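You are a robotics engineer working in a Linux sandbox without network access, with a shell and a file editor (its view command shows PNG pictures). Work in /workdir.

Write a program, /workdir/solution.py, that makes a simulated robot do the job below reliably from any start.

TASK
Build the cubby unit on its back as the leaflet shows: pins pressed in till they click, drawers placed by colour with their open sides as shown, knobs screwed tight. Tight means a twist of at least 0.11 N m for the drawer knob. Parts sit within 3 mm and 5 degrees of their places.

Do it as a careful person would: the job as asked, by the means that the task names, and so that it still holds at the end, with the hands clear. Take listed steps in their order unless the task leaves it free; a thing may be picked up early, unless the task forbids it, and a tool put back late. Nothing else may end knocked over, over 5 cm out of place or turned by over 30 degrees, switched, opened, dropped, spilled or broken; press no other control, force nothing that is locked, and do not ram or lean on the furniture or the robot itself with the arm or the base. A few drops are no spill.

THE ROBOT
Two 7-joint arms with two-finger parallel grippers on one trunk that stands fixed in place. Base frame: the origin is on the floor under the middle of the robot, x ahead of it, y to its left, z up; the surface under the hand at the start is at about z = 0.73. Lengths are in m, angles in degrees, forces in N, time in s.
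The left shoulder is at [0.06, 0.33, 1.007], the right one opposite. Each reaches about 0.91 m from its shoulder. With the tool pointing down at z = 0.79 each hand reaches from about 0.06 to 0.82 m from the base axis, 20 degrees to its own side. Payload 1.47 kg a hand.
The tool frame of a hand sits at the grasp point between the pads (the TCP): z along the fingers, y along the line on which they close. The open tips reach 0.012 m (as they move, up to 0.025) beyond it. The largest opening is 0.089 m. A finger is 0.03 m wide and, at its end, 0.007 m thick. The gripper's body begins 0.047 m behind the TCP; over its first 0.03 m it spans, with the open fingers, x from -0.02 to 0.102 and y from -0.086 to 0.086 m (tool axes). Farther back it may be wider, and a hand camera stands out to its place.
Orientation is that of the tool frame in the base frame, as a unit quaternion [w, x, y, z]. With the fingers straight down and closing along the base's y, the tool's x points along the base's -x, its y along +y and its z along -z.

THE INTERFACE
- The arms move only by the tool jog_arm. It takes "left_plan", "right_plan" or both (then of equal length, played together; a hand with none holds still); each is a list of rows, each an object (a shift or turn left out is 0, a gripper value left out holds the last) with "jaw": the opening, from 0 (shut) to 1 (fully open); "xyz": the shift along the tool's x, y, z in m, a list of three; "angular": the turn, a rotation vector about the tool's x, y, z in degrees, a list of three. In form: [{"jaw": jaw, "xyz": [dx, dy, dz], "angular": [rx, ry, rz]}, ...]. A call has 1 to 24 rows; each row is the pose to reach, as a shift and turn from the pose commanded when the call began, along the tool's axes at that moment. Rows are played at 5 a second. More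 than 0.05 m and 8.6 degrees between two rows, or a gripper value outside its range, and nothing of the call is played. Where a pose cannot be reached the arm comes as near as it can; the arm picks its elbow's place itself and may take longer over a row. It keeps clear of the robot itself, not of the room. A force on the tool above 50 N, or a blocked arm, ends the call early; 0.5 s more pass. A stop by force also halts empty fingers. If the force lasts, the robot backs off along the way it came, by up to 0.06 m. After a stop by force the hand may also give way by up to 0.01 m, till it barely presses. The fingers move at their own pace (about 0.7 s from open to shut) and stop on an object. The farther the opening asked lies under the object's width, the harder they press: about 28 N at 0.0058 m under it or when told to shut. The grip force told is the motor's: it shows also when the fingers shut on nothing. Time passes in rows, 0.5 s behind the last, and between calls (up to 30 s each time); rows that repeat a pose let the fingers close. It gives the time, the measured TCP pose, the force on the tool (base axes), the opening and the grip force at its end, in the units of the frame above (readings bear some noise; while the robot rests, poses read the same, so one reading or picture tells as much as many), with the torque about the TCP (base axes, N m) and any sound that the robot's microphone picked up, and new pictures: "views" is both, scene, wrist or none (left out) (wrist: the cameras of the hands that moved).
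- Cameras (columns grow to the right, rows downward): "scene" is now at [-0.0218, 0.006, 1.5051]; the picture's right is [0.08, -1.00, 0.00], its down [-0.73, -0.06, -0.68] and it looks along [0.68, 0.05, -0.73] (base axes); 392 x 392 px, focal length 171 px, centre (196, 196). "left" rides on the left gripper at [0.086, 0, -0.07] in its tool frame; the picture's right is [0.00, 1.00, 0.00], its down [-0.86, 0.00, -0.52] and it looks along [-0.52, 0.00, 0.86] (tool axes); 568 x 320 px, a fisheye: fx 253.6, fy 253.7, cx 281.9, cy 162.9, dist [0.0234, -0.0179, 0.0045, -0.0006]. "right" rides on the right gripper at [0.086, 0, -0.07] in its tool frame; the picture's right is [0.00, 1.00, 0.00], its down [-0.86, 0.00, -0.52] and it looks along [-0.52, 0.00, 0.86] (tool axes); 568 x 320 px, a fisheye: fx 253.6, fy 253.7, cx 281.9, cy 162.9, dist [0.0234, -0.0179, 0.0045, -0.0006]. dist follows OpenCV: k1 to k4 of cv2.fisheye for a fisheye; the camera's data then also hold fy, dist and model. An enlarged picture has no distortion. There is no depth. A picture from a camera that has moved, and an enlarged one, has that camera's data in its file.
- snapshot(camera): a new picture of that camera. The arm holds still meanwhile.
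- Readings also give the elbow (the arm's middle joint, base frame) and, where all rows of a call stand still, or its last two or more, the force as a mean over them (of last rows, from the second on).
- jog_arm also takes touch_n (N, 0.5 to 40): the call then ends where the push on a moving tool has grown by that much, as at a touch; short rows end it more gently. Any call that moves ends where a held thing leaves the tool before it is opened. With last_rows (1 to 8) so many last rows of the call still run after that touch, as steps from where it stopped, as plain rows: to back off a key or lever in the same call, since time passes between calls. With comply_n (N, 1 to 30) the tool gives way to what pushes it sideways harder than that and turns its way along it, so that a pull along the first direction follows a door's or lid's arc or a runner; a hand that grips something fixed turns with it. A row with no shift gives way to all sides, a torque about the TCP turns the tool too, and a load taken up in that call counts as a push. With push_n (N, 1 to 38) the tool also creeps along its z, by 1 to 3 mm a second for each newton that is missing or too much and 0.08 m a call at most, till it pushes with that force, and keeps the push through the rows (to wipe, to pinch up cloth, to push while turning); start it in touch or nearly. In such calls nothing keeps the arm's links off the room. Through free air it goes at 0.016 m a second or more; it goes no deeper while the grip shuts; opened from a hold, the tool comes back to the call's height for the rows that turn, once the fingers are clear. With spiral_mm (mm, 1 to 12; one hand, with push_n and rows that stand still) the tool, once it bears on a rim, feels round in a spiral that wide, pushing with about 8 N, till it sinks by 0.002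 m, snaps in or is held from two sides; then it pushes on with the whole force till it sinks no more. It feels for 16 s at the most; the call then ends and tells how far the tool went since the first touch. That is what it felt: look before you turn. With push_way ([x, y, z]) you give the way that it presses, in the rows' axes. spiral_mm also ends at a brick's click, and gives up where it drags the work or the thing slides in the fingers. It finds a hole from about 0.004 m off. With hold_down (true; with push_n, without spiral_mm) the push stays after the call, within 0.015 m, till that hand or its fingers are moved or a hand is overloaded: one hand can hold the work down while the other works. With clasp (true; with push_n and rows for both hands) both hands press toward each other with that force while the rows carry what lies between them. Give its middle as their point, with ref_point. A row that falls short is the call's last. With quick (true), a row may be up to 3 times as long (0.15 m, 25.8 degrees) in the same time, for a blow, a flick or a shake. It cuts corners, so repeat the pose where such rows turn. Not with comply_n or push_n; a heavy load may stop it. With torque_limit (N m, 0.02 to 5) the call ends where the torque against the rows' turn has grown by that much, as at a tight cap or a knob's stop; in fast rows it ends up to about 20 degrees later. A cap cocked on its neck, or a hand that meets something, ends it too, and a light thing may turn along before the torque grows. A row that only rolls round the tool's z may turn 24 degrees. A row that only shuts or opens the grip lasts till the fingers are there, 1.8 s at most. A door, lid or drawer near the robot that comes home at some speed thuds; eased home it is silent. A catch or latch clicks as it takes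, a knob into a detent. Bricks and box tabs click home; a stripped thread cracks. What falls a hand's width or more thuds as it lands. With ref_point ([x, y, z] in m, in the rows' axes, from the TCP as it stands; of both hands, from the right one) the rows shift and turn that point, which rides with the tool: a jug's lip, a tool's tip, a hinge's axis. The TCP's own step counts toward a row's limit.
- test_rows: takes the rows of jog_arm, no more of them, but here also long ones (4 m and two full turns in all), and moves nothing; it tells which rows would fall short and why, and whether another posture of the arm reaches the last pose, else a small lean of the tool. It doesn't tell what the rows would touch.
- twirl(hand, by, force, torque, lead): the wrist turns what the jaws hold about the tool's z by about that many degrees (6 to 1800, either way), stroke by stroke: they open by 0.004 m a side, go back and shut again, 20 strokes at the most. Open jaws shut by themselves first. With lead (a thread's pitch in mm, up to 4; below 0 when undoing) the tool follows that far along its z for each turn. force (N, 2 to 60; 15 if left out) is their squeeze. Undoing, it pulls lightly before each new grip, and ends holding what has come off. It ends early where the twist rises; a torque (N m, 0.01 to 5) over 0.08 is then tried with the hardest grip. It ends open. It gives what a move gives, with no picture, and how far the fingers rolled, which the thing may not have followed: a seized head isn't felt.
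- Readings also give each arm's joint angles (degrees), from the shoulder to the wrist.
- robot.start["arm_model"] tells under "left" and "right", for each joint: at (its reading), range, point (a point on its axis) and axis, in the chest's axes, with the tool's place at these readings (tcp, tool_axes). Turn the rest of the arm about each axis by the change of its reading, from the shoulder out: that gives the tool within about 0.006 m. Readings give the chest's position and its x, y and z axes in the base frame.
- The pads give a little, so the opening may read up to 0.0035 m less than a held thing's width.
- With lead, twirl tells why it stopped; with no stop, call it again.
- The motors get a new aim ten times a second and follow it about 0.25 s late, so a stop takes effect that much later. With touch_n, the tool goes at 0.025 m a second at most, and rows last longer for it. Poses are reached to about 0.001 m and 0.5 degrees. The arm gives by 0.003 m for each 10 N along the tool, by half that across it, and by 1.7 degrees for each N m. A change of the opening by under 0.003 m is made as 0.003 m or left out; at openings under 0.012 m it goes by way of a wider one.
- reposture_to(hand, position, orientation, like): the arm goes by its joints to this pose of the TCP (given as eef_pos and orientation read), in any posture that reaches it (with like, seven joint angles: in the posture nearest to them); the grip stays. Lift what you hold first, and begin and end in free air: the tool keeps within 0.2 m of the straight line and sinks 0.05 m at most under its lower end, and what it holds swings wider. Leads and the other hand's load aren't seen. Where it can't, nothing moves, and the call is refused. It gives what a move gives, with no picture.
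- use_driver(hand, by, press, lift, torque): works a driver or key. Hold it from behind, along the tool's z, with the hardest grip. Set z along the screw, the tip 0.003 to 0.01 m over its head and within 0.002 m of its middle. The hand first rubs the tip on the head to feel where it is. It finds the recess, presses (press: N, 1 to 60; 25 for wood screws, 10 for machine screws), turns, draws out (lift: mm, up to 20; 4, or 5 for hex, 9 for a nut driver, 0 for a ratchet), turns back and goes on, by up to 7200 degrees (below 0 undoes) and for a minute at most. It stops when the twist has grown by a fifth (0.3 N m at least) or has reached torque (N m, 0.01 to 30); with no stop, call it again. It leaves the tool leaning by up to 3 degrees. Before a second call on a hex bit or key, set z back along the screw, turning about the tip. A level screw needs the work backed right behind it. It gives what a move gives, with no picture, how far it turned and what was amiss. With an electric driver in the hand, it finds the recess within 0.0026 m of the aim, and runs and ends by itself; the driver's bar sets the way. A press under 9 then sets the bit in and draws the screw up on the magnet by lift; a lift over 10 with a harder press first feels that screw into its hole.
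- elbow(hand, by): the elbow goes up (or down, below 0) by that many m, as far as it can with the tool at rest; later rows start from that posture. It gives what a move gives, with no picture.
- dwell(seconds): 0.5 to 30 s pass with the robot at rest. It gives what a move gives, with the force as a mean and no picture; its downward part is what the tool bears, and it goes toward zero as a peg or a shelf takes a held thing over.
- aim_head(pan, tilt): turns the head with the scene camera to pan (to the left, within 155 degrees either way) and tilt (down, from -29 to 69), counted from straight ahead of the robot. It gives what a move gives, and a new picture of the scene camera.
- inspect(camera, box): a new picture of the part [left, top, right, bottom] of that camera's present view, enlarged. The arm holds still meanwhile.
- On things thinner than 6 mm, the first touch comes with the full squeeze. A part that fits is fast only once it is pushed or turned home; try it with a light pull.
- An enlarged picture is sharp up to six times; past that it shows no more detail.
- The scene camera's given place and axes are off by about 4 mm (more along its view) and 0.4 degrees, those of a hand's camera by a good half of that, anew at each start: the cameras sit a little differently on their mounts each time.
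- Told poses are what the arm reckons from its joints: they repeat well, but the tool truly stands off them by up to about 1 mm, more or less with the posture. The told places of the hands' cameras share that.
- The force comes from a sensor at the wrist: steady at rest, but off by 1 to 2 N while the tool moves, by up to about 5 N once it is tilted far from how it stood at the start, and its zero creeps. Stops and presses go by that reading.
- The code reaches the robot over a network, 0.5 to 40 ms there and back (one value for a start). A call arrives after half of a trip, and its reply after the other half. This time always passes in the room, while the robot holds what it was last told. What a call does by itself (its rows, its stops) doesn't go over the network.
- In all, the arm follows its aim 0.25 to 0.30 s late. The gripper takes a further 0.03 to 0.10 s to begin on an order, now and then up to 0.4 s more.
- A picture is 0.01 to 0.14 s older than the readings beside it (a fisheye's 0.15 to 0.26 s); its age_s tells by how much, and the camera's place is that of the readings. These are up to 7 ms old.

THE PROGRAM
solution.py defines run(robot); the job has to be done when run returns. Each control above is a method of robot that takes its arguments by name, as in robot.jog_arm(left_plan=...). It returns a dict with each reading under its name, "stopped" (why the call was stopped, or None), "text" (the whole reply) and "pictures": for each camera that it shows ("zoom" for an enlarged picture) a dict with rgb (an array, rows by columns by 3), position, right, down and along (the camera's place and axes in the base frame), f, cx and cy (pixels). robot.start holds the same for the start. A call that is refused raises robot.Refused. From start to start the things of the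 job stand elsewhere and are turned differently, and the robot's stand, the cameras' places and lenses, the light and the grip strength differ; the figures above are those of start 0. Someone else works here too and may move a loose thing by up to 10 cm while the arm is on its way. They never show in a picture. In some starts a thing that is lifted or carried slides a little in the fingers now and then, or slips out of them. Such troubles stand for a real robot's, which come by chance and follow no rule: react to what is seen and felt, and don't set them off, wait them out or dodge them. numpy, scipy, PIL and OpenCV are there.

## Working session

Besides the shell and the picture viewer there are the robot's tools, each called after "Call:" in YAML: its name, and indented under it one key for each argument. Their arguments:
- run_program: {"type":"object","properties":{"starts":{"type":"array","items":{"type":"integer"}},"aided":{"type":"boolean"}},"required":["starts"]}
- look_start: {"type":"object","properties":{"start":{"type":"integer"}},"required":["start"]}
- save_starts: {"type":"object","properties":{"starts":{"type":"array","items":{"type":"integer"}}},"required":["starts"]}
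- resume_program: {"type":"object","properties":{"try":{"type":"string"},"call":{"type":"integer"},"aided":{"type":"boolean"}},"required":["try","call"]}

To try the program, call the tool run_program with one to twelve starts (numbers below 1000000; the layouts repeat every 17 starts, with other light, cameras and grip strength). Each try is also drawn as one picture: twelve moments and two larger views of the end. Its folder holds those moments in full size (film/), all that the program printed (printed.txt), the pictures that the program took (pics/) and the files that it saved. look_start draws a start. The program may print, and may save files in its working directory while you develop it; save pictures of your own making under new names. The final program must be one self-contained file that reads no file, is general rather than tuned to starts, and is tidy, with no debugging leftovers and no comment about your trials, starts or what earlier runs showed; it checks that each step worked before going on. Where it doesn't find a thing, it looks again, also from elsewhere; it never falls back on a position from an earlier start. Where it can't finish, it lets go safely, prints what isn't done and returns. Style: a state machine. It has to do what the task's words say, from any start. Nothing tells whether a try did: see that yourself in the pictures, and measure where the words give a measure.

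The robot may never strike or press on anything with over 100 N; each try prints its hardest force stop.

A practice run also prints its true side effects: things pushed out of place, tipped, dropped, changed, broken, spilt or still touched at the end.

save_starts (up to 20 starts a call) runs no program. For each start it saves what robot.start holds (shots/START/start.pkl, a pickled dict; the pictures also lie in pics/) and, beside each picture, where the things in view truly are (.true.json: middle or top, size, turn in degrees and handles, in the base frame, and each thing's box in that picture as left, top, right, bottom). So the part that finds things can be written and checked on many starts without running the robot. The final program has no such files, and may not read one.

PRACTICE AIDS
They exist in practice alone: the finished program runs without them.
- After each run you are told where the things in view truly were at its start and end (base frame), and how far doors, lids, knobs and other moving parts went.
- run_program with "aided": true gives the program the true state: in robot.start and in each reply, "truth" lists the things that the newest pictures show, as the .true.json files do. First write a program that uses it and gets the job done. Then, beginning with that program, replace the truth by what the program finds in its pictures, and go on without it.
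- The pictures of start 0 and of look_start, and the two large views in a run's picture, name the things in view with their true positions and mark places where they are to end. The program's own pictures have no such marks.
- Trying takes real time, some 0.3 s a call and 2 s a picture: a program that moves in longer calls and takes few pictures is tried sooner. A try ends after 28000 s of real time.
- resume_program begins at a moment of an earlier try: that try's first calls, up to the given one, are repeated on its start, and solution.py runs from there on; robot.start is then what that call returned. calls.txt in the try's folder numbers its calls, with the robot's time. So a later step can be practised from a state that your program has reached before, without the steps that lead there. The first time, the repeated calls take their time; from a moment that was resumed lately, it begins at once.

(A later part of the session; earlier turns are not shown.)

```bash
cd /workdir; cat parts/30_vision.py parts/35_eyes.py
```

```text
# ---------------------------------------------------------------- vision

BINS = 12
GLARE = 5.35
PALETTE = {
    # The middle and the spread of log brightness, log red / green and log green / blue.
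    'wood': ((-0.6, 0.02, 0.02), (1.4, 0.11, 0.14)),
    'beech': ((-0.6, 0.08, 0.08), (1.3, 0.1, 0.14)),
    'black': ((-1.2, -0.05, -0.05), (0.9, 0.14, 0.14)),
    'mat': ((-0.5, -0.17, -0.15), (0.8, 0.09, 0.12)),
    'white': ((0.05, -0.09, -0.2), (0.5, 0.11, 0.13)),
    'brass': ((-0.7, 0.08, 0.52), (1.6, 0.14, 0.28)),
    'red': ((-0.6, 0.6, -0.13), (0.9, 0.3, 0.17)),
    'yellow': ((-0.35, 0.03, 0.62), (1.0, 0.13, 0.45)),
    'green': ((-0.5, -0.56, 0.2), (0.9, 0.25, 0.17)),
    'blue': ((-0.45, -0.42, -0.58), (0.9, 0.25, 0.22)),
}
TONES, SPREADS = np.array([PALETTE[colour] for colour in COLOURS]).transpose(1, 0, 2)
TO_TONE = np.array([[1 / 3, 1, 0], [1 / 3, -1, 1], [1 / 3, 0, -1]])


def told_pose(picture):
    pose = shift(picture['position'])
    axes = np.column_stack([picture['right'], picture['down'], picture['along']])
    pose[:3, :3] = Rotation.from_matrix(axes).as_matrix()
    return pose


class Camera:
    """A camera's correction: how it sits on its mount, and how it renders the back panel's wood."""

    def __init__(self, slack):
        self.slack = np.repeat(slack, 3)
        self.mount = np.eye(4)
        self.wood = np.array([5.15, 0.15, 0.26])

    def balance(self, views, points):
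        """Takes the tone of wood from these points on the back panel."""
        spots = [(view, *view.index(view.project(points))) for view in views]
        self.wood = np.median(np.concatenate([view.tones[row, column][free] for view, row, column, free in spots]), 0)


class View:
    """An enlarged picture, with the solids of the robot that may hide things in it."""

    def __init__(self, picture, camera, screens):
        self.camera, self.screens = camera, screens
        self.told = told_pose(picture)
        self.focal, self.centre = picture['f'], np.array([picture['cx'], picture['cy']]) - 0.5
        self.image = np.log(cv2.GaussianBlur(picture['rgb'].astype(np.float32), (0, 0), 0.7) + 12)
        self.size = len(self.image)

    @property
    def pose(self):
        return self.told @ self.camera.mount

    @property
    def eye(self):
        return self.pose[:3, 3]

    def move(self, motion):
        self.told, self.screens = motion @ self.told, self.screens.at(motion)

    def project(self, points):
        local = apply(inv(self.pose), points)
        return local[..., :2] / np.maximum(local[..., 2:], 1e-3) * self.focal + self.centre

    def rays(self, pixels):
        flat = (pixels - self.centre) / self.focal
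        return np.concatenate([flat, np.ones_like(flat[..., :1])], -1) @ self.pose[:3, :3].T

    def index(self, pixels):
        """Rows and columns of these pixels, and which of them show more than the robot."""
        column, row = np.moveaxis(np.clip(pixels + 0.5, 0, self.size - 1).astype(int), -1, 0)
        return row, column, self.free[row, column]

    def shows(self, point):
        return self.index(self.project(point))[2]

    @cached_property
    def free(self):
        cells = np.stack(np.meshgrid(*[np.arange(2, self.size, 4.0)] * 2), -1)
        hidden = self.screens.hide(self.eye, self.eye + 2 * self.rays(cells.reshape(-1, 2)), 0.0005)
        free = ~np.kron(hidden.reshape(cells.shape[:2]), np.ones((4, 4), bool))[:self.size, :self.size]
        return ndimage.binary_erosion(free, iterations=3)

    @cached_property
    def tones(self):
        return cv2.GaussianBlur(self.image, (0, 0), 1.2) @ TO_TONE

    @cached_property
    def edges(self):
        """For each direction, how near each pixel is to a clear edge that runs that way."""
        dx, dy = (cv2.Sobel(self.image, -1, *order, scale=1 / 8) for order in ((1, 0), (0, 1)))
        cosine, sine = (cv2.GaussianBlur(part.sum(2), (0, 0), 1) for part in (dy * dy - dx * dx, -2 * dx * dy))
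        strength, angle = np.hypot(cosine, sine) ** 0.5, np.arctan2(sine, cosine)
        strength = np.maximum(strength - 2 * np.median(strength), 0)
        strength /= strength + 0.03
        maps = []
        for k in range(BINS):
            near = strength * np.exp(8 * (np.cos(angle - np.float32(2 * np.pi * k / BINS)) - 1))
            for _ in range(6):
                near = np.maximum(near, 0.72 * cv2.dilate(near, None))
            maps.append(near)
        return (np.array(maps) * 255).astype(np.uint8)

    @cached_property
    def lines(self):
        """The two ends of each straight edge in the picture."""
        finder = cv2.createLineSegmentDetector()
        channels = np.clip((self.image - 2.4) * 80, 0, 255).astype(np.uint8).transpose(2, 0, 1)
        ends = np.concatenate([np.reshape(found, (-1, 2, 2)) for found in
                               (finder.detect(channel.copy())[0] for channel in channels[::2]) if found is not None])
        length = norm(ends[:, 1] - ends[:, 0], axis=1) * self.index(ends.mean(1))[2]
        return ends[np.argsort(-length)[:min(700, (length > 12).sum())]]

    def edge_at(self, pixels, ways):
        row, column, free = self.index(pixels)
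        direction = np.rint(np.arctan2(ways[..., 1], ways[..., 0]) * (BINS / np.pi)).astype(int) % BINS
        return self.edges[direction, row, column] / 255, free

    def colour_at(self, pixels, tags):
        row, column, free = self.index(pixels)
        tones = self.tones[row, column]
        off = (tones - self.camera.wood - TONES[tags]) / SPREADS[tags]
        glint = (tones[..., 0] > GLARE) & (tags == COLOURS.index('brass'))
        return np.maximum(1 / (1 + (off * off).sum(-1) ** 2 / 4), 0.7 * glint), free

    def facing(self, marks, eyes):
        """Which marks face each of the eyes; these are given in the marks' frame."""
        least = np.where(marks.tag < 0, 0, 0.3) * norm(eyes - marks.point[:1].sum(0), axis=-1, keepdims=True)
        first, second = (eyes @ normal.T - (marks.point * normal).sum(1) > least
                         for normal in (marks.first, marks.second))
        return np.where(marks.tag == Marks.OUTLINE, first ^ second, first | second)

    def seen(self, marks, solids):
        """The edge marks in sight, each moved to where its eased edge shows."""
        marks = marks[(marks.tag < 0) & self.facing(marks, self.eye)]
        marks = marks[self.shows(marks.point)]
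        if len(marks):
            marks = marks[~solids.hide(self.eye, marks.point)]
        sight, corner = marks.point - self.eye, marks.first + marks.second
        grazing = unit(np.cross(sight, marks.way))
        grazing *= np.sign((grazing * corner).sum(1, keepdims=True))
        on_outline = (sight * marks.first).sum(1) * (sight * marks.second).sum(1) < 0
        bulge = np.where(on_outline[:, None], grazing, unit(corner))
        return marks.point + marks.radius[:, None] * (bulge - corner), marks.way, on_outline

    def offsets(self, points, ways, reach):
        """How far the picture's edges lie from the points: the normals, the distances and their weights."""
        sight = points - self.eye
        normals = unit(np.cross(sight, ways))
        pixels = self.project(points)
        across, along = ((self.project(points + 1e-4 * way) - pixels) * 1e4 for way in (normals, ways))
        reach = np.maximum(reach, 1.5 / norm(across, axis=1))[:, None]
        steps = np.linspace(-1.5, 1.5, 31) * reach
        spots = pixels[:, None] + steps[..., None] * across[:, None]

        def sample(aside):
            where = (spots + aside[:, None]).astype(np.float32)
            return cv2.remap(self.image, where, None, cv2.INTER_LINEAR, borderMode=cv2.BORDER_REPLICATE)

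        slope = norm(sum(sample(k * unit(along) + 0.7 * unit(across)) - sample(k * unit(along) - 0.7 * unit(across))
                         for k in (-1.5, 0, 1.5)), axis=2) / 4.2
        peaks = (slope[:, 1:-1] >= slope[:, :-2]) & (slope[:, 1:-1] >= slope[:, 2:])
        best = (peaks * slope[:, 1:-1] * np.exp(-(steps / reach)[:, 1:-1] ** 2)).argmax(1) + 1
        rows = np.arange(len(points))
        before, top, after = (slope[rows, best + k] for k in (-1, 0, 1))
        finer = np.clip((before - after) / np.minimum(2 * (before - 2 * top + after), -1e-9), -1, 1)
        weights = (top ** 2 / (top ** 2 + 0.04 ** 2) * norm(np.cross(unit(sight), ways), axis=1)
                   / (1 + (norm(sight, axis=1) / self.focal / 0.0007) ** 2))
        return normals, steps[rows, best] + finer * 0.1 * reach[:, 0], weights


def likeness(marks, poses, views, solids=None, trust=0.0):
    """How well the pictures show the marks at each pose, from 0 to 1; it tends to trust where few are in sight."""
    is_edge = marks.tag < 0
    edge_marks, colour_marks = marks[is_edge], marks[~is_edge]
    totals = np.zeros((4, len(poses)))
    for view in views:
        to_camera = inv(view.pose) @ poses
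        turned, offset = to_camera[:, :3, :3].transpose(0, 2, 1), to_camera[:, None, :3, 3]
        eyes = -(offset @ to_camera[:, :3, :3])[:, 0]
        for k, some in ((0, edge_marks), (2, colour_marks)):
            shown = view.facing(some, eyes)
            local = (some.point @ turned + offset)[shown]
            flat = local[:, :2] / np.maximum(local[:, 2:], 1e-3)
            which, mark = np.nonzero(shown)
            if k == 0:
                ways = (some.way @ turned)[shown]
                value, free = view.edge_at(flat * view.focal + view.centre, ways[:, :2] - flat * ways[:, 2:])
            else:
                value, free = view.colour_at(flat * view.focal + view.centre, some.tag[mark])
            if solids is not None and len(local):
                free &= ~solids.hide(view.eye, apply(view.pose, local))
            totals[k:k + 2] += [np.bincount(which, weights, len(poses)) for weights in (value * free, free)]
    edge, colour = ((totals[k] + share * trust) / (totals[k + 1] + share + 1e-9)
                    for k, share in ((0, 0.04 * len(edge_marks)), (2, 0.02 * len(colour_marks))))
    return edge * colour if len(edge_marks) else colour


def distinct(poses, count):
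    """The first so many of the poses that are not much like an earlier one."""
    chosen = poses[:1]
    for pose in poses[1:]:
        if len(chosen) < count and apart(pose, chosen, 0.03).min() > 0.008:
            chosen = np.concatenate([chosen, [pose]])
    return chosen


def jittered(shape, poses, slack, count, axes):
    """Each pose, and so many random steps from it of about the slack, in the given axes or round its middle."""
    random = np.random.default_rng(round(1e6 * slack[0]))
    steps = random.normal(size=(count, 6)) * slack * (random.random((count, 6)) < 0.7)
    motions = np.array([np.eye(4)] + [shift(step[:3]) @ turn(step[3:]) for step in steps])
    pivots = np.array([shift(apply(pose, shape.middle)) if axes is None else axes for pose in poses])[:, None]
    return pivots @ motions @ inv(pivots) @ poses[:, None]


def climb(shape, poses, views, slack, axes=None, keep=16):
    """The best of the poses, each improved by ever smaller random steps."""
    for marks, count in ((shape.sketch[shape.sketch.tag >= 0], 10000), (shape.sketch, 1500), (shape.sample, 600)):
        scores = [likeness(marks, poses[k:k + 500], views) for k in range(0, len(poses), 500)]
        poses = poses[np.argsort(-np.concatenate(scores))[:count]]
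    poses = distinct(poses, keep)
    for scale in (1, 0.7, 0.5, 0.35, 0.2):
        trials = jittered(shape, poses, slack * scale, 24, axes)
        scores = likeness(shape.sample, trials.reshape(-1, 4, 4), views).reshape(len(poses), -1)
        poses = trials[np.arange(len(poses)), scores.argmax(1)]
    scores = scores.max(1)
    return distinct(poses[np.argsort(-scores)[:np.sum(scores >= 0.45 * scores.max())]], keep)


def refine(shape, pose, views, solids, slack, axes=None, cameras=(), reaches=(0.003, 0.002, 0.0013, 0.001)):
    """Fits the shape's edges to the pictures; the listed cameras are corrected along with it."""
    axes = shift(apply(pose, shape.middle)) if axes is None else axes
    stiffness = np.diag(np.concatenate([slack, *(camera.slack for camera in cameras)]) ** -2.0)
    state = np.concatenate([np.zeros(6), *([*camera.mount[:3, 3], *rotvec(camera.mount)] for camera in cameras)])

    def rates(points, normals, origin):
        return np.hstack([normals @ origin[:3, :3],
                          np.radians(np.cross(points - origin[:3, 3], normals)) @ origin[:3, :3]])

    for reach in reaches:
        now, found = moved(pose, state[:6], axes), []
        for view in views:
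            points, ways, on_outline = view.seen(shape.marks.at(now), solids + shape.solids.at(now))
            if len(points):
                normals, offsets, weights = view.offsets(points, ways, reach)
                rows = [rates(points, normals, axes)]
                rows += [-rates(points, normals, view.pose) * (view.camera is camera) for camera in cameras]
                found.append((np.hstack(rows), offsets, weights * (0.5 + 0.5 * on_outline)))
        if not found:
            break
        rows, offsets, weights = map(np.concatenate, zip(*found))
        step = np.zeros_like(state)
        for width in (1, 0.6, 0.35):
            weighted = rows.T * weights / (1 + ((offsets - rows @ step) / (width * reach)) ** 2) / 0.001 ** 2
            step = np.linalg.solve(weighted @ rows + stiffness, weighted @ offsets - stiffness @ state)
        state = state + step
        for k, camera in enumerate(cameras, 1):
            camera.mount = moved(np.eye(4), state[6 * k:6 * k + 6], np.eye(4))
    return moved(pose, state[:6], axes)


def straight_edges(views, low, high):
    """The straight edges in a box of space that the views agree on, as pairs of ends."""
    found = []
    for a, b in itertools.combinations(views, 2):
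        rays = a.rays(a.lines), b.rays(b.lines)
        normal_a, normal_b = (unit(np.cross(ends[:, 0], ends[:, 1])) for ends in rays)
        depth = (normal_b @ (b.eye - a.eye)) / (rays[0] @ normal_b.T + 1e-12)
        middle = a.eye + np.einsum('ikj,ikx->ijx', depth, rays[0]) / 2
        i, j = np.nonzero(((middle > low) & (middle < high)).all(2) & (abs(normal_a @ normal_b.T) < 0.98))
        ends_a = a.eye + depth[i, :, j, None] * rays[0][i]
        ends_b = b.eye + rays[1][j] * ((normal_a[i] @ (a.eye - b.eye))[:, None]
                                       / (rays[1][j] * normal_a[i, None]).sum(2))[..., None]
        way = unit(ends_a[:, 1] - ends_a[:, 0])
        span_a, span_b = (np.sort(((ends - ends_a[:, :1]) * way[:, None]).sum(2)) for ends in (ends_a, ends_b))
        span = np.column_stack([np.maximum(span_a, span_b)[:, 0], np.minimum(span_a, span_b)[:, 1]])
        good = np.diff(span)[:, 0] > np.maximum(0.011, 0.4 * np.maximum(np.diff(span_a), np.diff(span_b))[:, 0])
        found.append((ends_a[:, :1] + span[..., None] * way[:, None])[good])
    ends = np.concatenate(found)
    points = ends[:, :1] + np.linspace(0.1, 0.9, 7)[:, None] * (ends[:, 1:] - ends[:, :1])
    support = 0
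    for view in views:
        pixels = view.project(points)
        value, free = view.edge_at(pixels, pixels[:, -1:] - pixels[:, :1])
        support += (free * np.maximum(value - 0.3, -0.1)).mean(1)
    ends = ends[np.argsort(-support * norm(ends[:, 1] - ends[:, 0], axis=1) ** 0.3)]
    cells = np.rint(np.hstack([ends.mean(1) / 0.005, np.diff(ends, axis=1)[:, 0] ** 2 / 0.0005]))
    return ends[np.sort(np.unique(cells, axis=0, return_index=True)[1])[:700]]


def box_guesses(shape, ends):
    """Poses at which a corner of the shape's body lies where two edges meet squarely, or where a level one ends."""
    tops = ends[:150][abs(ends[:150, 1, 2] - ends[:150, 0, 2]) < 0.003].reshape(-1, 1, 3)
    ends = np.concatenate([ends, tops - [0 * Z, 0.021 * Z]])
    way = unit(ends[:, 1] - ends[:, 0])
    i, j = np.nonzero(np.triu(abs(way @ way.T) < 0.1))
    between = ends[j, 0] - ends[i, 0]
    meet = abs((between * np.cross(way[i], way[j])).sum(1)) < 0.003
    i, j, between = i[meet], j[meet], between[meet]
    corner = ends[i, 0] + way[i] * ((between * way[i]).sum(1) - (between * way[j]).sum(1)
                                    * (way[i] * way[j]).sum(1))[:, None]
    legs, spans = [], []
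    for k in (i, j):
        span = ((ends[k] - corner[:, None]) * way[k, None]).sum(2)
        sign = np.sign(span.sum(1, keepdims=True))
        legs.append(way[k] * sign)
        spans.append(np.sort(span * sign))
    third = unit(np.cross(*legs))
    axes = np.stack([legs[0], np.cross(third, legs[0]), third], 2)
    poses = []
    for order in map(list, itertools.permutations(range(3))):
        size = shape.size[order]
        fits = np.all([(span[:, 0] > -0.004) & (span[:, 0] < 0.3 * length) & (span[:, 1] > 0.25 * length)
                       & (span[:, 1] < length + 0.005) for span, length in zip(spans, size)], 0)
        for side, flip_x, flip_z in itertools.product((-1, 1), (1, -1)[:3 - len(shape.symmetry)], (-1, 1)):
            own = axes[fits][:, :, np.argsort(order)]
            x, z = flip_x * own[:, :, 0], flip_z * own[:, :, 2]
            pose = np.tile(np.eye(4), (len(own), 1, 1))
            pose[:, :3] = np.stack([x, np.cross(z, x), z, corner[fits] + axes[fits] @ (size * [1, 1, side] / 2)
                                    + z * shape.size[2] / 2], 2)
            poses.append(pose)
    return np.concatenate(poses)


def round_guesses(shape, views, low, high):
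    """Poses at which the shape's head lies where the views show a round spot of its colour."""
    grid = np.stack(np.meshgrid(*map(np.arange, low, high, [0.004] * 3), indexing='ij'), -1)
    points, tag = grid.reshape(-1, 3), shape.sample.tag[-1]
    colours = [view.colour_at(view.project(points), tag) for view in views]
    count = sum(free for _, free in colours)
    likely = np.nonzero((sum(value * free for value, free in colours) > 0.45 * count) & (count > 1))[0]
    ring, score = np.array([turn(Z, degrees)[:2, 0] for degrees in range(0, 360, 30)]), np.zeros(len(points))
    for view, (colour, _) in zip(views, colours):
        radius = 0.53 * shape.size[0] * view.focal / norm(points[likely] - view.eye, axis=1)
        value, free = view.edge_at(view.project(points[likely])[:, None] + radius[:, None, None] * ring,
                                   ring[:, ::-1] * [-1, 1])
        score[likely] += (value * free).mean(1) * colour[likely] / (count[likely] + 1)
    score *= score == ndimage.maximum_filter(score.reshape(grid.shape[:3]), 5).ravel()
    leans = [turn(Z, heading) @ turn(Y, lean) for lean, step in ((0, 360), (45, 45), (90, 30), (135, 90), (180, 360))
             for heading in range(0, 360, step)]
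    return np.array([shift(points[k]) @ lean @ shift(-shape.middle) for k in np.argsort(-score)[:40] for lean in leans])


def anyhow(shape):
    """The slack of a pose that is free in every way."""
    return np.repeat([0.003, 0.25 / max(shape.size)], 3)


def sliding(shape):
    """The slack of a pose that rests on a level."""
    return anyhow(shape) * [1, 1, 0.01, 0.002, 0.002, 1]


def match(shape, pose, views, solids, trust=0.0):
    return likeness(shape.marks, pose[None], views, solids + shape.solids.at(pose), trust)[0]


def locate(shape, pose, views, solids, slack, axes=None):
    """A pose corrected as far as the pictures call for it, and how well it then shows."""
    starts = (pose, *climb(shape, jittered(shape, pose[None], slack, 400, axes)[0], views, slack / 3, axes, keep=2))
    poses = np.array([pose, *(refine(shape, start, views, solids, slack / 3, axes) for start in starts)])
    scores = np.array([match(shape, other, views, solids, trust=0.65) for other in poses])
    best = (scores - np.minimum(12 * apart(poses, pose), 0.12) - 0.03 * (apart(poses, pose) == 0)).argmax()
    return poses[best], scores[best]


def levelled(shape, pose, levels):
    """The pose squarely at rest on one of the levels, if it nearly is so."""
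    axis = 2 if shape.is_round else abs(pose[2, :3]).argmax()
    up, middle = pose[:3, axis] * np.sign(pose[2, axis]), shift(apply(pose, shape.middle))
    if angle_between(up, Z) > (25 if shape.is_round else 10):
        return None
    pose = moved(pose, [0, 0, 0, *unit(np.cross(up, Z)) * angle_between(up, Z)], middle)
    rise = min(np.array(levels) - shape.solids.at(pose).bottom(), key=abs)
    return raised(pose, rise) if abs(rise) < 0.006 else None


def openness(pose, views, solids):
    """How much the pictures speak for a drawer's open side being where this pose has it."""
    points = apply(pose, [[(x, -0.025, z) for x in np.linspace(-0.0245, 0.0245, 21)]
                          for z in np.linspace(-0.012, -0.055, 9)])
    evidence = 0
    for view in views:
        facing = unit(points[4, 10] - view.eye) @ pose[:3, 1]
        row, column, free = view.index(view.project(points))
        shown = (free & ~solids.hide(view.eye, points.reshape(-1, 3), 0.001).reshape(free.shape)).all(1)
        if facing > 0.15 and shown.any():
            light = view.image[row, column].mean(2)[shown]
            contrast = np.median(light.max(1) - light[:, 1:-1].min(1))
            evidence += facing * shown.mean() * np.clip(contrast - 0.24, -0.15, 0.25)
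    return evidence


def settle(shape, pose, views, solids, levels):
    """A rough pose made exact, and the slack that it has."""
    pose = refine(shape, pose, views, solids, anyhow(shape))
    level = levelled(shape, pose, levels)
    if level is not None:
        level = refine(shape, level, views, solids, sliding(shape))
        if match(shape, level, views, solids) > 0.88 * match(shape, pose, views, solids):
            return level, sliding(shape)
    return pose, anyhow(shape) / 3


def guesses(shapes, views, low, high):
    """Yields the shapes that may be in a box of space, each with a rough pose."""
    ends = None
    for shape in shapes:
        if shape.is_round:
            poses = round_guesses(shape, views, low, high)
        else:
            ends = straight_edges(views, low, high) if ends is None else ends
            poses = box_guesses(shape, ends)
        middles = (poses @ [*shape.middle, 1])[:, :3]
        poses = poses[middles[:, 2] - abs(poses[:, 2, :3]) @ shape.size / 2 > low[2] - 0.006]
        if len(poses):
            for pose in climb(shape, poses, views, anyhow(shape), keep=40 if shape.is_round else 16):
                yield shape, pose


class Eyes:
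    """Takes enlarged pictures with the three cameras."""

    def __init__(self, rig):
        self.rig = rig
        self.lenses = dict(rig.readings['pictures'])
        self.cameras = {'scene': Camera((0.005, 0.5)), 'left': Camera((0.002, 0.3)), 'right': Camera((0.002, 0.3))}
        self.seats = {arm.side: inv(arm.pose) @ told_pose(self.lenses[arm.side]) for arm in rig.arms}

    def picture(self, arm, point, radius):
        """A picture of the space round a point, from this arm's hand or else from the head."""
        name = arm.side if arm else 'scene'
        lens = self.lenses[name]
        local = apply(inv(arm.pose @ self.seats[name] if arm else told_pose(lens)), point)
        off_axis, angle = np.arctan2(norm(local[:2]), local[2]), np.arctan(radius / norm(local))
        pixel = (lens['cx'], lens['cy']) + lens['f'] * unit(local[:2]) * (off_axis if arm else np.tan(off_axis))
        size = np.array(lens['rgb'].shape[1::-1])
        half = int(np.clip(lens['f'] * angle, size[0] / 12 + 1, 145))
        left, top = np.clip(pixel - half, 0, size - 2 * half).astype(int).tolist()
        reply = self.rig.call('inspect', camera=name, box=[left, top, left + 2 * half, top + 2 * half])
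        screens = sum(fingers(arm.opening).at(arm.pose) if other is arm else other.solids for other in self.rig.arms)
        return View(reply['pictures']['zoom'], self.cameras[name], screens)

    def turn_head(self, pan):
        self.lenses['scene'] = self.rig.call('aim_head', pan=pan, tilt=50)['pictures']['scene']


def viewpoint(point, azimuth, slant, distance):
    """The tool's pose from which its camera sees the point above the fingers."""
    tool = turn(Z, azimuth + 180) @ turn(Y, 22 - slant) @ FINGERS_DOWN
    eye = point + distance * (turn(Z, azimuth) @ turn(Y, slant))[:3, 2]
    return shift(eye - tool[:3, :3] @ CAMERA) @ tool
```

```bash
cd /workdir; cat parts/40_world.py parts/45_plan.py dbg.py off.py t8.py ed.py
```

```text
# ---------------------------------------------------------------- what is where

# How a part goes in: the heights over its place at which it first meets the unit, at which it is surely
# on its way and from which it may be let go, the force that counts as a touch, and the hand's greatest lean.
Fit = namedtuple('Fit', 'entry engaged rises force lean')
FITS = {SIDE: Fit(0.008, 0.0055, (0,), 12, 50), SHELF: Fit(0.07, 0.012, (0,), 12, 50),
        DIVIDER: Fit(0.078, 0.0055, (0,), 10, 50), PIN: Fit(0.036, 0.026, (0.014,), 7, 62),
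        KNOB: Fit(0.009, 0.0078, (0,), 4, 1),
        **{shape: Fit(0.07, 0.03, (0.002, 0.008, 0.014, 0.022), 8, 35) for shape in DRAWERS.values()}}
UNIT_SLACK = np.array([0.004, 0.004, 0.00003, 0.01, 0.01, 0.5])
VIEW_SLACK = np.array([0.004, 0.004, 0.002, 0.3, 0.3, 0.5])
CELLS = [(-0.032, -0.2 / 3), (0.032, -0.2 / 3), (0.032, 0), (0.032, 0.2 / 3)]
GROUND = Solids.of((-0.6, 0.6, -0.9, 0.9, -0.1, TABLE_LEVEL), (-0.23, 0.138, -0.45, 0.45, -0.1, MAT_LEVEL))
FURNITURE = GROUND + Solids.of((-0.099, 0.099, -0.05, 0.05, MAT_LEVEL, -0.002),
                               (-0.04, 0.04, -0.136, 0.136, MAT_LEVEL, -0.002))


class Part:
    """A thing that was found, with its pose and the ways in which that pose may be off."""

    def __init__(self, shape, pose, slack):
        self.shape, self.pose, self.slack = shape, pose, slack
        self.votes = np.zeros(4)

    @property
    def solids(self):
        return self.shape.solids.at(self.pose)

    @property
    def middle(self):
        return apply(self.pose, self.shape.middle)

    def orient(self, views, solids):
        """Settles what the outline leaves open: a drawer's open side, or the spin of a round part."""
        if self.shape.is_round:
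            tilted = abs(self.pose[2, 2]) < 0.999
            self.pose = frame(self.pose[:3, 3], np.cross(Z, self.pose[:3, 2]) if tilted else Y, self.pose[:3, 2])
        elif self.shape in DRAWERS.values():
            turned = [self.pose @ turn(Z, 90 * k) for k in range(4)]
            self.votes += [2 * match(self.shape, pose, views, solids) + openness(pose, views, solids)
                           for pose in turned]
            self.pose, self.votes = turned[self.votes.argmax()], np.roll(self.votes, -self.votes.argmax())


class Step:
    """One place on the unit, or on the part of an earlier step, and the part that has been put there."""

    def __init__(self, shape, place, on=None):
        self.shape, self.fit, self.place, self.on = shape, FITS[shape], place, on
        self.part, self.tried, self.fast = None, False, False

    @property
    def target(self):
        if self.on is None or self.on.part is None:
            return self.place
        seats = apply(self.on.part.pose, self.on.shape.seats)
        return shift(*seats[norm(seats - self.place[:3, 3], axis=1).argmin(), :2], self.place[2, 3])

    def rise(self, part):
        """How high a part stands over this place; infinite if it is not lined up with it."""
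        offset = inv(self.target) @ part.pose
        skew = (angle_between(offset[:3, 2], Z) / 2 if self.shape.is_round
                else min(norm(rotvec(offset @ symmetry)) for symmetry in self.shape.symmetry))
        lined_up = part.shape is self.shape and norm(offset[:2, 3]) < 0.0035 and skew < 4.5
        return abs(offset[2, 3]) if lined_up else np.inf

    @property
    def done(self):
        return self.part is not None and self.fast and self.rise(self.part) < 0.0028


def leaflet_steps(origin, colours):
    """The leaflet's steps in their order, for a back panel at this pose and these colours of the cells."""
    def place(x, y, z, degrees=0):
        return origin @ shift(x, y, z) @ turn(Z, degrees)

    sides = [Step(SIDE, place(0, y, HEIGHT)) for y in (-0.1, 0.1)]
    shelves = {x: Step(SHELF, place(x, 0, HEIGHT, 90)) for x in (0.064, 0, -0.064)}
    pins = [Step(PIN, place(x, y, HEIGHT + 0.012), shelves[x]) for x in (0.064, -0.064) for y in (0.1, -0.1)]
    dividers = [Step(DIVIDER, place(x, y / 3, HEIGHT)) for x, y in ((0.032, -0.1), (0.032, 0.1), (-0.032, -0.1))]
    drawers = [Step(DRAWERS[colour], place(*cell, 0.08, -90)) for colour, cell in zip(colours, CELLS)]
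    knobs = [Step(KNOB, place(*cell, 0.102), on) for cell, on in zip(CELLS, drawers)]
    return [*sides, *shelves.values(), *pins, *dividers, *drawers, *knobs]


class World:
    """What is known of the table: the unit's frame, the fixtures, the parts and the steps."""

    def __init__(self, origin):
        self.origin, self.props = origin, []
        self.colours, self.parts, self.steps = [], [], []

    def levels(self, point):
        """The heights on which things may rest at this point."""
        over_panel = (abs(apply(inv(self.origin), point)[:2]) < PANEL.size[:2] / 2).all()
        return self.origin[2, 3] + np.array([-TENON, 0, HEIGHT] if over_panel else [TABLE_LEVEL, MAT_LEVEL])

    def solids(self, *without):
        return sum([(FURNITURE + PANEL.solids).at(self.origin), *self.props,
                    *(part.solids for part in self.parts if part not in without)])

    def obstacles(self, *without):
        """The solids, and while things are missing, the layer over the table in which they may be."""
        unknown = [Solids.of((-0.3, 0.3, -0.6, 0.6, 0, 0.085)).at(self.origin)] * bool(self.missing())
        return sum([self.solids(*without), *unknown])

    def loose(self, shape):
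        placed = [step.part for step in self.steps]
        return [part for part in self.parts if part.shape is shape and part not in placed]

    def in_the_way(self, part):
        """Whether a loose part lies over the back panel."""
        return part.solids.gaps(np.eye(4)[None], PANEL.solids.at(self.origin), -0.2 * Z)[0] < 0

    def missing(self):
        """The shapes of which fewer are known than there must be."""
        wanted = Counter([PIN_BLOCK, *(step.shape for step in self.steps)])
        return wanted - Counter(part.shape for part in self.parts)

    def forget(self, part):
        self.parts = [other for other in self.parts if other is not part]
        self.sort_out()

    def sort_out(self):
        """Finds which part stands in the place of each step."""
        for step in self.steps:
            part = next((part for part in self.parts if step.rise(part) < step.fit.engaged), None)
            step.part, step.fast = part, step.fast and part is not None

    def add_racks(self):
        """Each board that stands on the mat is flanked by the two blocks of its rack."""
        for part in self.parts:
            if part.shape.size[1] == BOARD and part.pose[2, 2] > 0.99:
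                foot = part.solids.bottom() - part.pose[2, 3]
                self.props.append(Solids.of(*((-0.015, 0.015, side * 0.0065, side * 0.0185, foot, foot + 0.02)
                                              for side in (-1, 1))).at(part.pose))

    def confirm(self, part, views, axes=None, least=0.3):
        """Corrects a part's pose as far as the pictures call for it; false if they do not show it there."""
        solids = self.solids(part)
        pose, score = locate(part.shape, part.pose, views, solids, part.slack, axes)
        if score >= least:
            part.pose = pose
            part.orient(views, solids)
        return score >= least

    def align(self, views):
        """Takes the unit to stand where the first picture shows it, and brings the other pictures in line."""
        placed = [step.part for step in self.steps if step.done]
        boards = [(PANEL, np.eye(4))] + [(part.shape, inv(self.origin) @ part.pose) for part in placed
                                         if not part.shape.is_round]
        whole = Shape('unit', PANEL.size, sum(shape.body.at(pose) for shape, pose in boards),
                      sum(shape.marks.at(pose) for shape, pose in boards))
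        others = sum([GROUND.at(self.origin), *(part.solids for part in self.parts if part not in placed)])
        motion = locate(whole, self.origin, views[:1], others, UNIT_SLACK)[0] @ inv(self.origin)
        self.origin = motion @ self.origin
        for step in self.steps:
            step.place = motion @ step.place
        for part in placed:
            part.pose = motion @ part.pose
        for view in views[1:]:
            seen = locate(whole, self.origin, [view], others, VIEW_SLACK)[0]
            view.move(self.origin @ inv(seen))

    def update(self, views, centre, reach, least):
        """Checks the parts round a point against the pictures, and finds those that are missing."""
        settled = [step.part for step in self.steps if step.done]
        for part in [part for part in self.parts if norm((part.middle - centre)[:2]) < reach]:
            stays = part in settled and match(part.shape, part.pose, views, self.solids(part), trust=0.65) > 0.27
            if not stays and not self.confirm(part, views):
                self.forget(part)
        low = np.array([*centre[:2] - reach, self.origin[2, 3] + TABLE_LEVEL])
        rough = list(guesses(self.missing(), views, low, low + [2 * reach, 2 * reach, 0.17]))
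        for is_round in (False, True):
            for step in self.steps:
                if step.tried and step.part is None and step.shape.is_round == is_round:
                    self.consider(Part(step.shape, step.target, sliding(step.shape) / 3), views, 1.2 * least)
            solids = self.solids()
            found = [Part(shape, *settle(shape, pose, views, solids, self.levels(pose[:3, 3]))) for shape, pose in rough
                     if shape.is_round == is_round and self.has_room(shape, pose, 0.007)
                     and match(shape, pose, views, solids) > 0.6 * least]
            for part in sorted(found, key=lambda part: -match(part.shape, part.pose, views, solids)):
                self.consider(part, views, least)
        self.sort_out()

    def has_room(self, shape, pose, overlap):
        bodies = sum([PANEL.body.at(self.origin), *(part.shape.body.at(part.pose) for part in self.parts)])
        return min(shape.body.at(pose).gap(bodies), shape.solids.at(pose).gap(GROUND.at(self.origin))) > -overlap

    def consider(self, part, views, least):
        """Takes a guess for a missing part if it has room, rests on something and shows well."""
        solids = self.solids()
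        if (part.shape in self.missing() and self.has_room(part.shape, part.pose, 0.004)
                and part.solids.gap(solids) < 0.004 and sum(view.shows(part.middle) for view in views) > 1
                and match(part.shape, part.pose, views, solids) > least):
            part.orient(views, solids)
            self.parts.append(part)


# ---------------------------------------------------------------- planning

BITE = 0.0045
SPREAD, LET_GO = 0.014, 0.007
STANDOFF = 0.075
DIRECT_ENOUGH = 9
Grasps = namedtuple('Grasps', 'tool width cost')
Leg = namedtuple('Leg', 'cost kind goal grasp')


@cache
def grasps_of(shape):
    """The ways to hold a shape: the tool's poses in its frame, the widths and what each costs."""
    rows = []
    for grip in shape.grips:
        axes = [spin[:3, :3] @ grip.axis for spin in shape.symmetry] if shape.is_round else [grip.axis, -grip.axis]
        tools = np.array([frame(grip.point, axis, Y if axis[2] else -Z) @ turn(Y, tilt)
                          @ shift(aside, 0, BITE - tip_length(grip.width))
                          for axis in axes for tilt in range(0, 360, 15) for aside in (0, -0.01, 0.01)])
        clear = (HAND + fingers(grip.width + 0.004)).gaps(tools, shape.solids) > 0.0015
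        rows += [(tool, grip.width, grip.cost + 1.5 * (k % 3 > 0)) for k, tool in enumerate(tools) if clear[k]]
    return Grasps(*map(np.array, zip(*rows)))


def crowding(gaps):
    return np.where(gaps < 0.0005, np.inf, 2.5 * (1 - gaps / 0.012) ** 2)


def strains(arms, shape, poses, solids, spread=SPREAD, lean=62):
    """What it costs to take or to leave a part: by arm, by pose of the part and by grasp."""
    grasps = grasps_of(shape)
    tools = np.array(poses)[:, None] @ grasps.tool
    costs = np.array([np.maximum(arm.effort(tools), arm.effort(raised(tools, 0.1))) for arm in arms])
    costs[:, angle_between(-Z, tools[..., :3, 2]) > lean] = np.inf
    for width in set(grasps.width):
        hand = HAND + fingers(width, width + spread)
        which = np.isfinite(costs).any(0) & (grasps.width == width)
        gaps = hand.gaps(tools[which], solids, -STANDOFF * tools[which][:, :3, 2])
        gaps[gaps > 0] = np.minimum(gaps[gaps > 0], hand.gaps(tools[which][gaps > 0], solids, 0.1 * Z))
        costs[:, which] += crowding(gaps)
    return costs


class Routes:
    """For each arm and grasp, the cheapest next leg of a held part's way to the place of a step.

    A leg goes to the place itself, to a free spot on the mat for a new grasp, or to the other hand.
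    """

    def __init__(self, arms, world, step, part):
        self.arms, self.world, self.part, self.shape = arms, world, part, part.shape
        self.grasps, self.solids = grasps_of(part.shape), world.solids(part)
        self.legs = [[Leg(np.inf, None, None, None)] * len(self.grasps.cost) for _ in arms]
        rises, goals = zip(*((rise, raised(step.target @ symmetry, rise))
                             for symmetry in self.shape.symmetry for rise in step.fit.rises))
        costs = strains(arms, self.shape, goals, self.solids, LET_GO, step.fit.lean)
        self.offer(State.FIT, goals, costs + 60 * np.array(rises)[:, None])

    def costs(self):
        return np.array([[leg.cost for leg in legs] for legs in self.legs])

    def offer(self, kind, goals, costs):
        """Takes over those goals that are cheaper than what is known; costs are by arm, goal and grasp."""
        for a, n in zip(*np.nonzero(costs.min(1) < self.costs())):
            self.legs[a][n] = Leg(costs[a, :, n].min(), kind, goals[costs[a, :, n].argmin()], None)

    def free_spots(self, count=3):
        """Spots on the mat with room round them, the handiest first."""
        grid = np.array([self.world.origin @ shift(x, y, MAT_LEVEL) for x in np.arange(-0.18, 0.1, 0.02)
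                         for y in np.arange(-0.4, 0.41, 0.02)])
        radius = max(self.shape.size) / 2 if max(self.shape.size) < 0.1 else 0.05
        room = Solids.rod(radius, 0.05, 0.2).gaps(grid, self.solids[2:], -0.048 * Z, horizon=0.05)
        cost = norm(grid[:, :2, 3] - (0.45, 0), axis=1) - 6 * room
        spots = []
        for spot in grid[np.argsort(cost)][room[np.argsort(cost)] > 0.008]:
            if len(spots) < count and all(apart(spot, other) > 0.12 for other in spots):
                spots.append(spot)
        return spots

    def rests(self):
        """Poses in which the part may be set down: upright, or lying if it is not upright now."""
        upright = self.part.pose[2, 2] > 0.85
        attitudes = [np.eye(4)] * (self.shape is not PIN)
        if self.shape is PIN or not upright:
            attitudes += ([turn(Y, 83)] if self.shape.is_round
                          else [turn(X, 90), turn(X, -90)] if self.shape.size[1] == BOARD
                          else [turn(Y, 90) @ turn(Z, degrees) for degrees in (0, 90, 180, 270)])
        poses = [spot @ turn(Z, degrees) @ attitude @ shift(-self.shape.middle) for spot in self.free_spots()
                 for attitude in attitudes for degrees in range(0, 360, 45 if attitude[2, 2] < 1 else 30)]
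        mat = self.world.origin[2, 3] + MAT_LEVEL
        poses = np.array([raised(pose, mat - self.shape.solids.at(pose).bottom()) for pose in poses])
        return poses[self.shape.solids.gaps(poses, self.solids[2:]) > 0.006] if len(poses) else poses

    def allow_rests(self):
        rests = self.rests()
        if len(rests):
            costs = strains(self.arms, self.shape, rests, self.solids)
            for _ in range(3):
                onward = (costs + self.grasps.cost + self.costs()[:, None]).min((0, 2))
                self.offer(State.SET_DOWN, rests, costs + onward[:, None] + 6)

    def allow_handover(self, wanted):
        """Adds handovers in the air for the grasps that cost least by wanted."""
        poses = np.array([shift(0.45, 0, 1.08) @ turn(Z, a) @ turn(Y, b) @ turn(Z, c) @ shift(-self.shape.middle)
                          for a in range(0, 360, 30) for b in range(0, 181, 30) for c in range(0, 360, 30)])
        onward, (tools, widths, _) = self.costs() + self.grasps.cost, self.grasps

        def efforts(arm, which):
            hands = poses[:, None] @ tools[which]
            return np.where(arm.outward * arm.wrist(hands)[..., 1] > 0.12, arm.effort(hands), np.inf)

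        for a, (giver, taker) in enumerate(itertools.permutations(self.arms)):
            takes = np.argsort(onward[1 - a])[:150]
            takes = takes[widths[takes] == widths[takes[0]]]
            hand, taking = HAND + fingers(widths[takes[0]], widths[takes[0]] + SPREAD), efforts(taker, takes)
            for n in np.argsort(wanted[a])[:min(60, np.isfinite(wanted[a]).sum())]:
                giving = (HAND + fingers(widths[n], widths[n] + LET_GO)).at(tools[n])
                gaps = hand.gaps(tools[takes], giving, -STANDOFF * tools[takes, :3, 2])
                costs = (efforts(giver, [n]) + taking) / 2 + onward[1 - a, takes] + 3 * crowding(gaps - 0.003) + 8
                h, m = np.unravel_index(costs.argmin(), costs.shape)
                if costs[h, m] < self.legs[a][n].cost:
                    self.legs[a][n] = Leg(costs[h, m], State.HAND_OVER, poses[h], takes[m])

    def best(self, entry):
        """The cheapest total, arm and grasp, given what it costs to come to hold the part each way."""
        if (entry + self.costs()).min() > DIRECT_ENOUGH:
            self.allow_rests()
        if (entry + self.costs()).min() > 2.5 * DIRECT_ENOUGH and not self.shape.is_round:
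            self.allow_handover(entry)
        totals = entry + self.costs()
        return totals.min(), *np.unravel_index(totals.argmin(), totals.shape)


# ======== practice only
import pickle, time, traceback, builtins
_log = open('log.txt', 'w'); _J = [None]; _N = [0]
np.set_printoptions(suppress=True, linewidth=220, precision=1, legacy='1.25')
def log(*a):
    j = _J[0]; _log.write(('%6.1f ' % j.rig.readings['t'] if j else '') + ' '.join(map(str, a)) + '\n'); _log.flush()
def print(*a): log('!!', *a)
def pstr(p):
    w = _J[0].world; q = inv(w.origin) @ p if w else p
    return '%s y%.0f t%.1f' % ((q[:3, 3] * 1e3).round(1), bearing(q[:3, 0]), angle_between(Z, q[:3, 2]))
def truth_err(part):
    T = _J[0].rig.readings.get('truth') or []
    lo, hi = part.solids.bounds(); c = (lo.min(0) + hi.max(0)) / 2
    key = part.shape.name.split()[-1] if part.shape not in DRAWERS.values() else part.shape.name
    key = {'panel': 'side', 'board': 'shelf'}.get(key, key)
    T = [t for t in T if key in t['name'] and (key != 'knob' or 'small' not in t['name']) and norm(c - t['centre']) < .03]
    if not T: return ''
    t = min(T, key=lambda t: norm(c - t['centre']))
    return 'ERR%s ty%s tt%s' % (((c - t['centre']) * 1e3).round(1), t['yaw'], t['tilt'])
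_pic = Eyes.picture
def picture(self, arm, point, radius):
    v = _pic(self, arm, point, radius); v.n = _N[0]; _N[0] += 1
    p = dict(self.rig.readings['pictures']['zoom']); ok, p['rgb'] = cv2.imencode('.png', p['rgb'])
    pickle.dump((p, arm.side if arm else 'scene', v.screens.columns, self.rig.readings.get('truth')), open('v%03d.pkl' % v.n, 'wb'))
    return v
Eyes.picture = picture
def dump(name, extra):
    j = _J[0]; w = j.world
    pickle.dump(dict(origin=w.origin, props=[p.columns for p in w.props], colours=w.colours, parts=[(p.shape.name, p.pose, p.slack) for p in w.parts],
                     steps=[(w.parts.index(s.part) if s.part in w.parts else None, s.fast) for s in w.steps],
                     cams={k: (c.mount, c.wood) for k, c in j.eyes.cameras.items()}, **extra), open(name + '.pkl', 'wb'))
_conf = World.confirm; _quiet = [0]
def confirm(self, part, views, axes=None, least=0.3):
    before = part.pose
    if not _quiet[0]: dump('c%03d' % views[0].n, dict(views=[v.n for v in views], part=self.parts.index(part), axes=axes))
    ok = _conf(self, part, views, axes, least)
    s0, s1 = (match(part.shape, p, views, self.solids(part), .65) for p in (before, part.pose))
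    d = (part.pose - before)[:3, 3] * 1e3
    if not _quiet[0] or not ok or norm(d) > 2:
        log('  confirm', part.shape.name, [v.n for v in views], ok, '%.2f>%.2f' % (s0, s1), 'd', d, 'rot %.1f' % (angle_between(before[:3, 2], part.pose[:3, 2])), pstr(part.pose), truth_err(part), *([(part.votes - part.votes[0]).round(2).tolist()] if part.votes.any() else []))
    return ok
World.confirm = confirm
_al = World.align
def align(self, views):
    dump('a%03d' % views[0].n, dict(views=[v.n for v in views])); o = self.origin; t = views[1].told
    _al(self, views); q = inv(o) @ self.origin; m = inv(o) @ views[1].told @ inv(t) @ o
    log('  align', (q[:2, 3] * 1e3).round(1), '%.2f' % bearing(q[:3, 0]), 'aside', (m[:3, 3] * 1e3).round(1), 'eye', (apply(inv(o), views[1].eye) * 1e3).round(0))
World.align = align
_upd = World.update
def update(self, views, centre, reach, least):
    dump('u%03d' % views[0].n, dict(views=[v.n for v in views], centre=centre, least=least))
    t = time.process_time(); old = list(self.parts); _quiet[0] = 1; _upd(self, views, centre, reach, least); _quiet[0] = 0
    log('  update', [v.n for v in views], pstr(shift(centre)), 'cpu %.0f' % (time.process_time() - t), 'missing', {k.name: n for k, n in self.missing().items()})
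    for p in self.parts:
        if p not in old: log('    +', p.shape.name, '%.2f' % match(p.shape, p.pose, views, self.solids(p)), pstr(p.pose), truth_err(p))
World.update = update
_call = Rig.call; _C = [0]
def call(self, tool, **kw):
    _C[0] += 1
    r = _call(self, tool, **kw)
    heard = [l for l in r['text'].split('\n') if 'heard' in l]
    if r['stopped'] or heard or tool in ('twirl', 'reposture_to') or 'spiral_mm' in kw or 'fall short' in r['text']:
        a = _J[0].arm; a = next((b for b in self.arms if b.side == kw.get('hand') or b.side + '_plan' in kw), a)
        log('   #%d' % _C[0], tool, {k: v for k, v in kw.items() if 'plan' not in k and k not in ('push_way', 'position', 'orientation', 'hand')}, (r['stopped'] or (r['text'] if tool == 'test_rows' else '')).split('; the commanded')[0].replace('the force on the tool changed by as much as was asked', 'touch')[:170], heard, 'tcp', pstr(a.pose).split(' y')[0], 'w%.1f' % (a.opening * 1e3), *([a.reading('joint angles')] if tool in ('test_rows', 'reposture_to') else []))
    return r
Rig.call = call
def _wrap(name):
    f = getattr(Job, name)
    def g(self):
        _J[0] = self; t = time.process_time()
        if name == 'choose' and self.world.steps:
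            k = next((i for i, s in enumerate(self.world.steps) if not s.done), 99)
            if k >= STOP_AT: return State.REVIEW if k == 99 else State.FINISH
        if name not in ('choose', 'route', 'check'): log(name.upper(), '#%d' % _C[0])
        if sum(self.troubles.values()) >= MAX_TROUBLES and name not in ('finish',): return State.FINISH
        s = f(self)
        if name == 'choose' and s is State.PICK:
            a, part, g = self.hold; tool = part.pose @ g; leg = self.routes.legs[self.rig.arms.index(a)][self.nearest_grasp()]
            log('STEP', self.world.steps.index(self.step), part.shape.name, a.side, pstr(part.pose), 'lean %.0f roll %.0f' % (angle_between(-Z, tool[:3, 2]), a.roll_for(tool)), 'g', g[:3, 3] * 1e3, 'w%.0f' % (self.width * 1e3), leg.kind.name, '%.1f' % leg.cost, 'cpu %.1f' % (time.process_time() - t))
        if name == 'route': log('  leg', self.leg.kind.name, pstr(self.leg.goal), '%.1f' % self.leg.cost)
        if name == 'calibrate': log(self.world.origin[:3, 3] * 1e3, self.world.colours)
        return s
    setattr(Job, name, g)
for _s in State:
    if _s is not State.DONE: _wrap(_s.name.lower())
_run = run; MAX_TROUBLES = 6
def run(robot):
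    try: _run(robot)
    except Exception: log(traceback.format_exc()); builtins.print('CRASH')
    j = _J[0]; builtins.print('done', sum(s.done for s in j.world.steps), 'troubles', sum(j.troubles.values()))
# offline loader for debug dumps
import pickle, glob, sys, time, os
src=''.join(open(f).read() for f in sorted(glob.glob('/workdir/parts/*.py')))
exec(compile(src,'parts','exec'))
np.set_printoptions(suppress=True, linewidth=220, precision=1, legacy='1.25')
SH={s.name:s for s in [PANEL,SIDE,SHELF,DIVIDER,PIN,KNOB,PIN_BLOCK,*DRAWERS.values()]}
def load(path):
    d=pickle.load(open(path,'rb')); folder=os.path.dirname(path)
    w=World(d['origin']); w.props=[Solids(*c) for c in d['props']]; w.colours=d['colours']
    w.parts=[Part(SH[n],p,s) for n,p,s in d['parts']]
    w.steps=leaflet_steps(w.origin,w.colours)
    for s,(k,f) in zip(w.steps,d['steps']): s.part=None if k is None else w.parts[k]; s.fast=f
    cams={}
    for k,(m,wood) in d['cams'].items():
        cams[k]=Camera((.002,.3)); cams[k].mount=m; cams[k].wood=wood
    views=[getview(folder,n,cams) for n in d['views']]
    d['cams']=cams
    return w,views,d
def getview(folder,n,cams):
    p,name,scr,truth=pickle.load(open('%s/v%03d.pkl'%(folder,n),'rb'))
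    p['rgb']=cv2.imdecode(p['rgb'],1)
    v=View(p,cams[name],Solids(*scr)); v.rgb=p['rgb']; v.truth=truth; v.n=n; v.name=name
    return v
def pstr(w,p):
    q=inv(w.origin)@p
    return '%s y%.0f t%.1f'%((q[:3,3]*1e3).round(1),bearing(q[:3,0]),angle_between(Z,q[:3,2]))
def terr(part,views):
    T=[t for v in views for t in (v.truth or [])]
    lo,hi=part.solids.bounds(); c=(lo.min(0)+hi.max(0))/2
    key=part.shape.name.split()[-1] if part.shape not in DRAWERS.values() else part.shape.name
    key={'panel':'side','board':'shelf'}.get(key,key)
    T=[t for t in T if key in t['name'] and (key!='knob' or 'small' not in t['name']) and norm(c-t['centre'])<.03]
    if not T: return None,''
    t=min(T,key=lambda t:norm(c-t['centre']))
    return norm(c-t['centre'])*1e3,'ERR%s ty%s tt%s'%(((c-t['centre'])*1e3).round(1),t['yaw'],t['tilt'])
def draw(views,items,w,out='tmp/a.png',cols=2,scale=1.0,crop=None):
    from tools import montage
    L=[]
    for v in views:
        S=2; im=cv2.resize(v.rgb[...,::-1].copy(),None,fx=S,fy=S,interpolation=cv2.INTER_CUBIC)
        for k,(shape,pose) in enumerate(items):
            pts,_,_=v.seen(shape.marks.at(pose),shape.solids.at(pose))
            for u in v.project(pts): cv2.circle(im,tuple(((u+.5)*S).astype(int).tolist()),1,[(0,0,255),(0,255,0),(255,0,0),(255,0,255),(0,255,255)][k%5],-1)
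        if crop is not None:
            u=((v.project(crop[0])+.5)*S).astype(int); h=int(crop[1]*v.focal/norm(crop[0]-v.eye)*S)
            im=cv2.copyMakeBorder(im,2000,2000,2000,2000,cv2.BORDER_CONSTANT)[u[1]+2000-h:u[1]+2000+h,u[0]+2000-h:u[0]+2000+h]
        L.append(cv2.resize(im,(int(640*scale),)*2,interpolation=cv2.INTER_AREA))
    montage(L,out,cols,1.0)
from off import *
from tools import montage
# t8.py run c-number ... : draw confirm
run=sys.argv[1]; L=[]
for n in sys.argv[2:]:
    w,views,d=load('runs/%s/c%03d.pkl'%(run,int(n))); part=w.parts[d['part']]; before=part.pose
    sol=w.solids(part)
    e=likeness(part.shape.marks[part.shape.marks.tag<0],before[None],views,sol+part.shape.solids.at(before)) if 0 else 0
    ok=w.confirm(part,views,d['axes'])
    cm=part.shape.marks[part.shape.marks.tag>=0]
    print(n,part.shape.name,ok,'%.2f %.2f'%tuple(match(part.shape,p,views,sol,.65) for p in (before,part.pose)),'col %.2f'%likeness(cm,part.pose[None],views,sol+part.solids,.65)[0],pstr(w,part.pose),terr(part,views)[1])
    draw(views,[(part.shape,before),(part.shape,part.pose)],w,out='tmp/b.png',cols=1,scale=.8)
    im=cv2.imread('tmp/b.png'); L+=[im[k:k+512] for k in range(0,len(im),512)]
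montage(L,'tmp/a.png',3)
import glob
def sub(a,b,count=1):
    hits=[p for p in sorted(glob.glob('/workdir/parts/*.py'))+['/workdir/dbg.py'] if a in open(p).read()]
    assert len(hits)==1,(hits,a[:80])
    s=open(hits[0]).read(); assert count==0 or s.count(a)==count,(s.count(a),a[:80])
    open(hits[0],'w').write(s.replace(a,b))
def between(a,b,new):
    hits=[p for p in sorted(glob.glob('/workdir/parts/*.py'))+['/workdir/dbg.py'] if a in open(p).read()]
    assert len(hits)==1,(hits,a[:80])
    s=open(hits[0]).read(); i=s.index(a); j=s.index(b,i) if b else len(s)
    open(hits[0],'w').write(s[:i]+new+s[j:])
```

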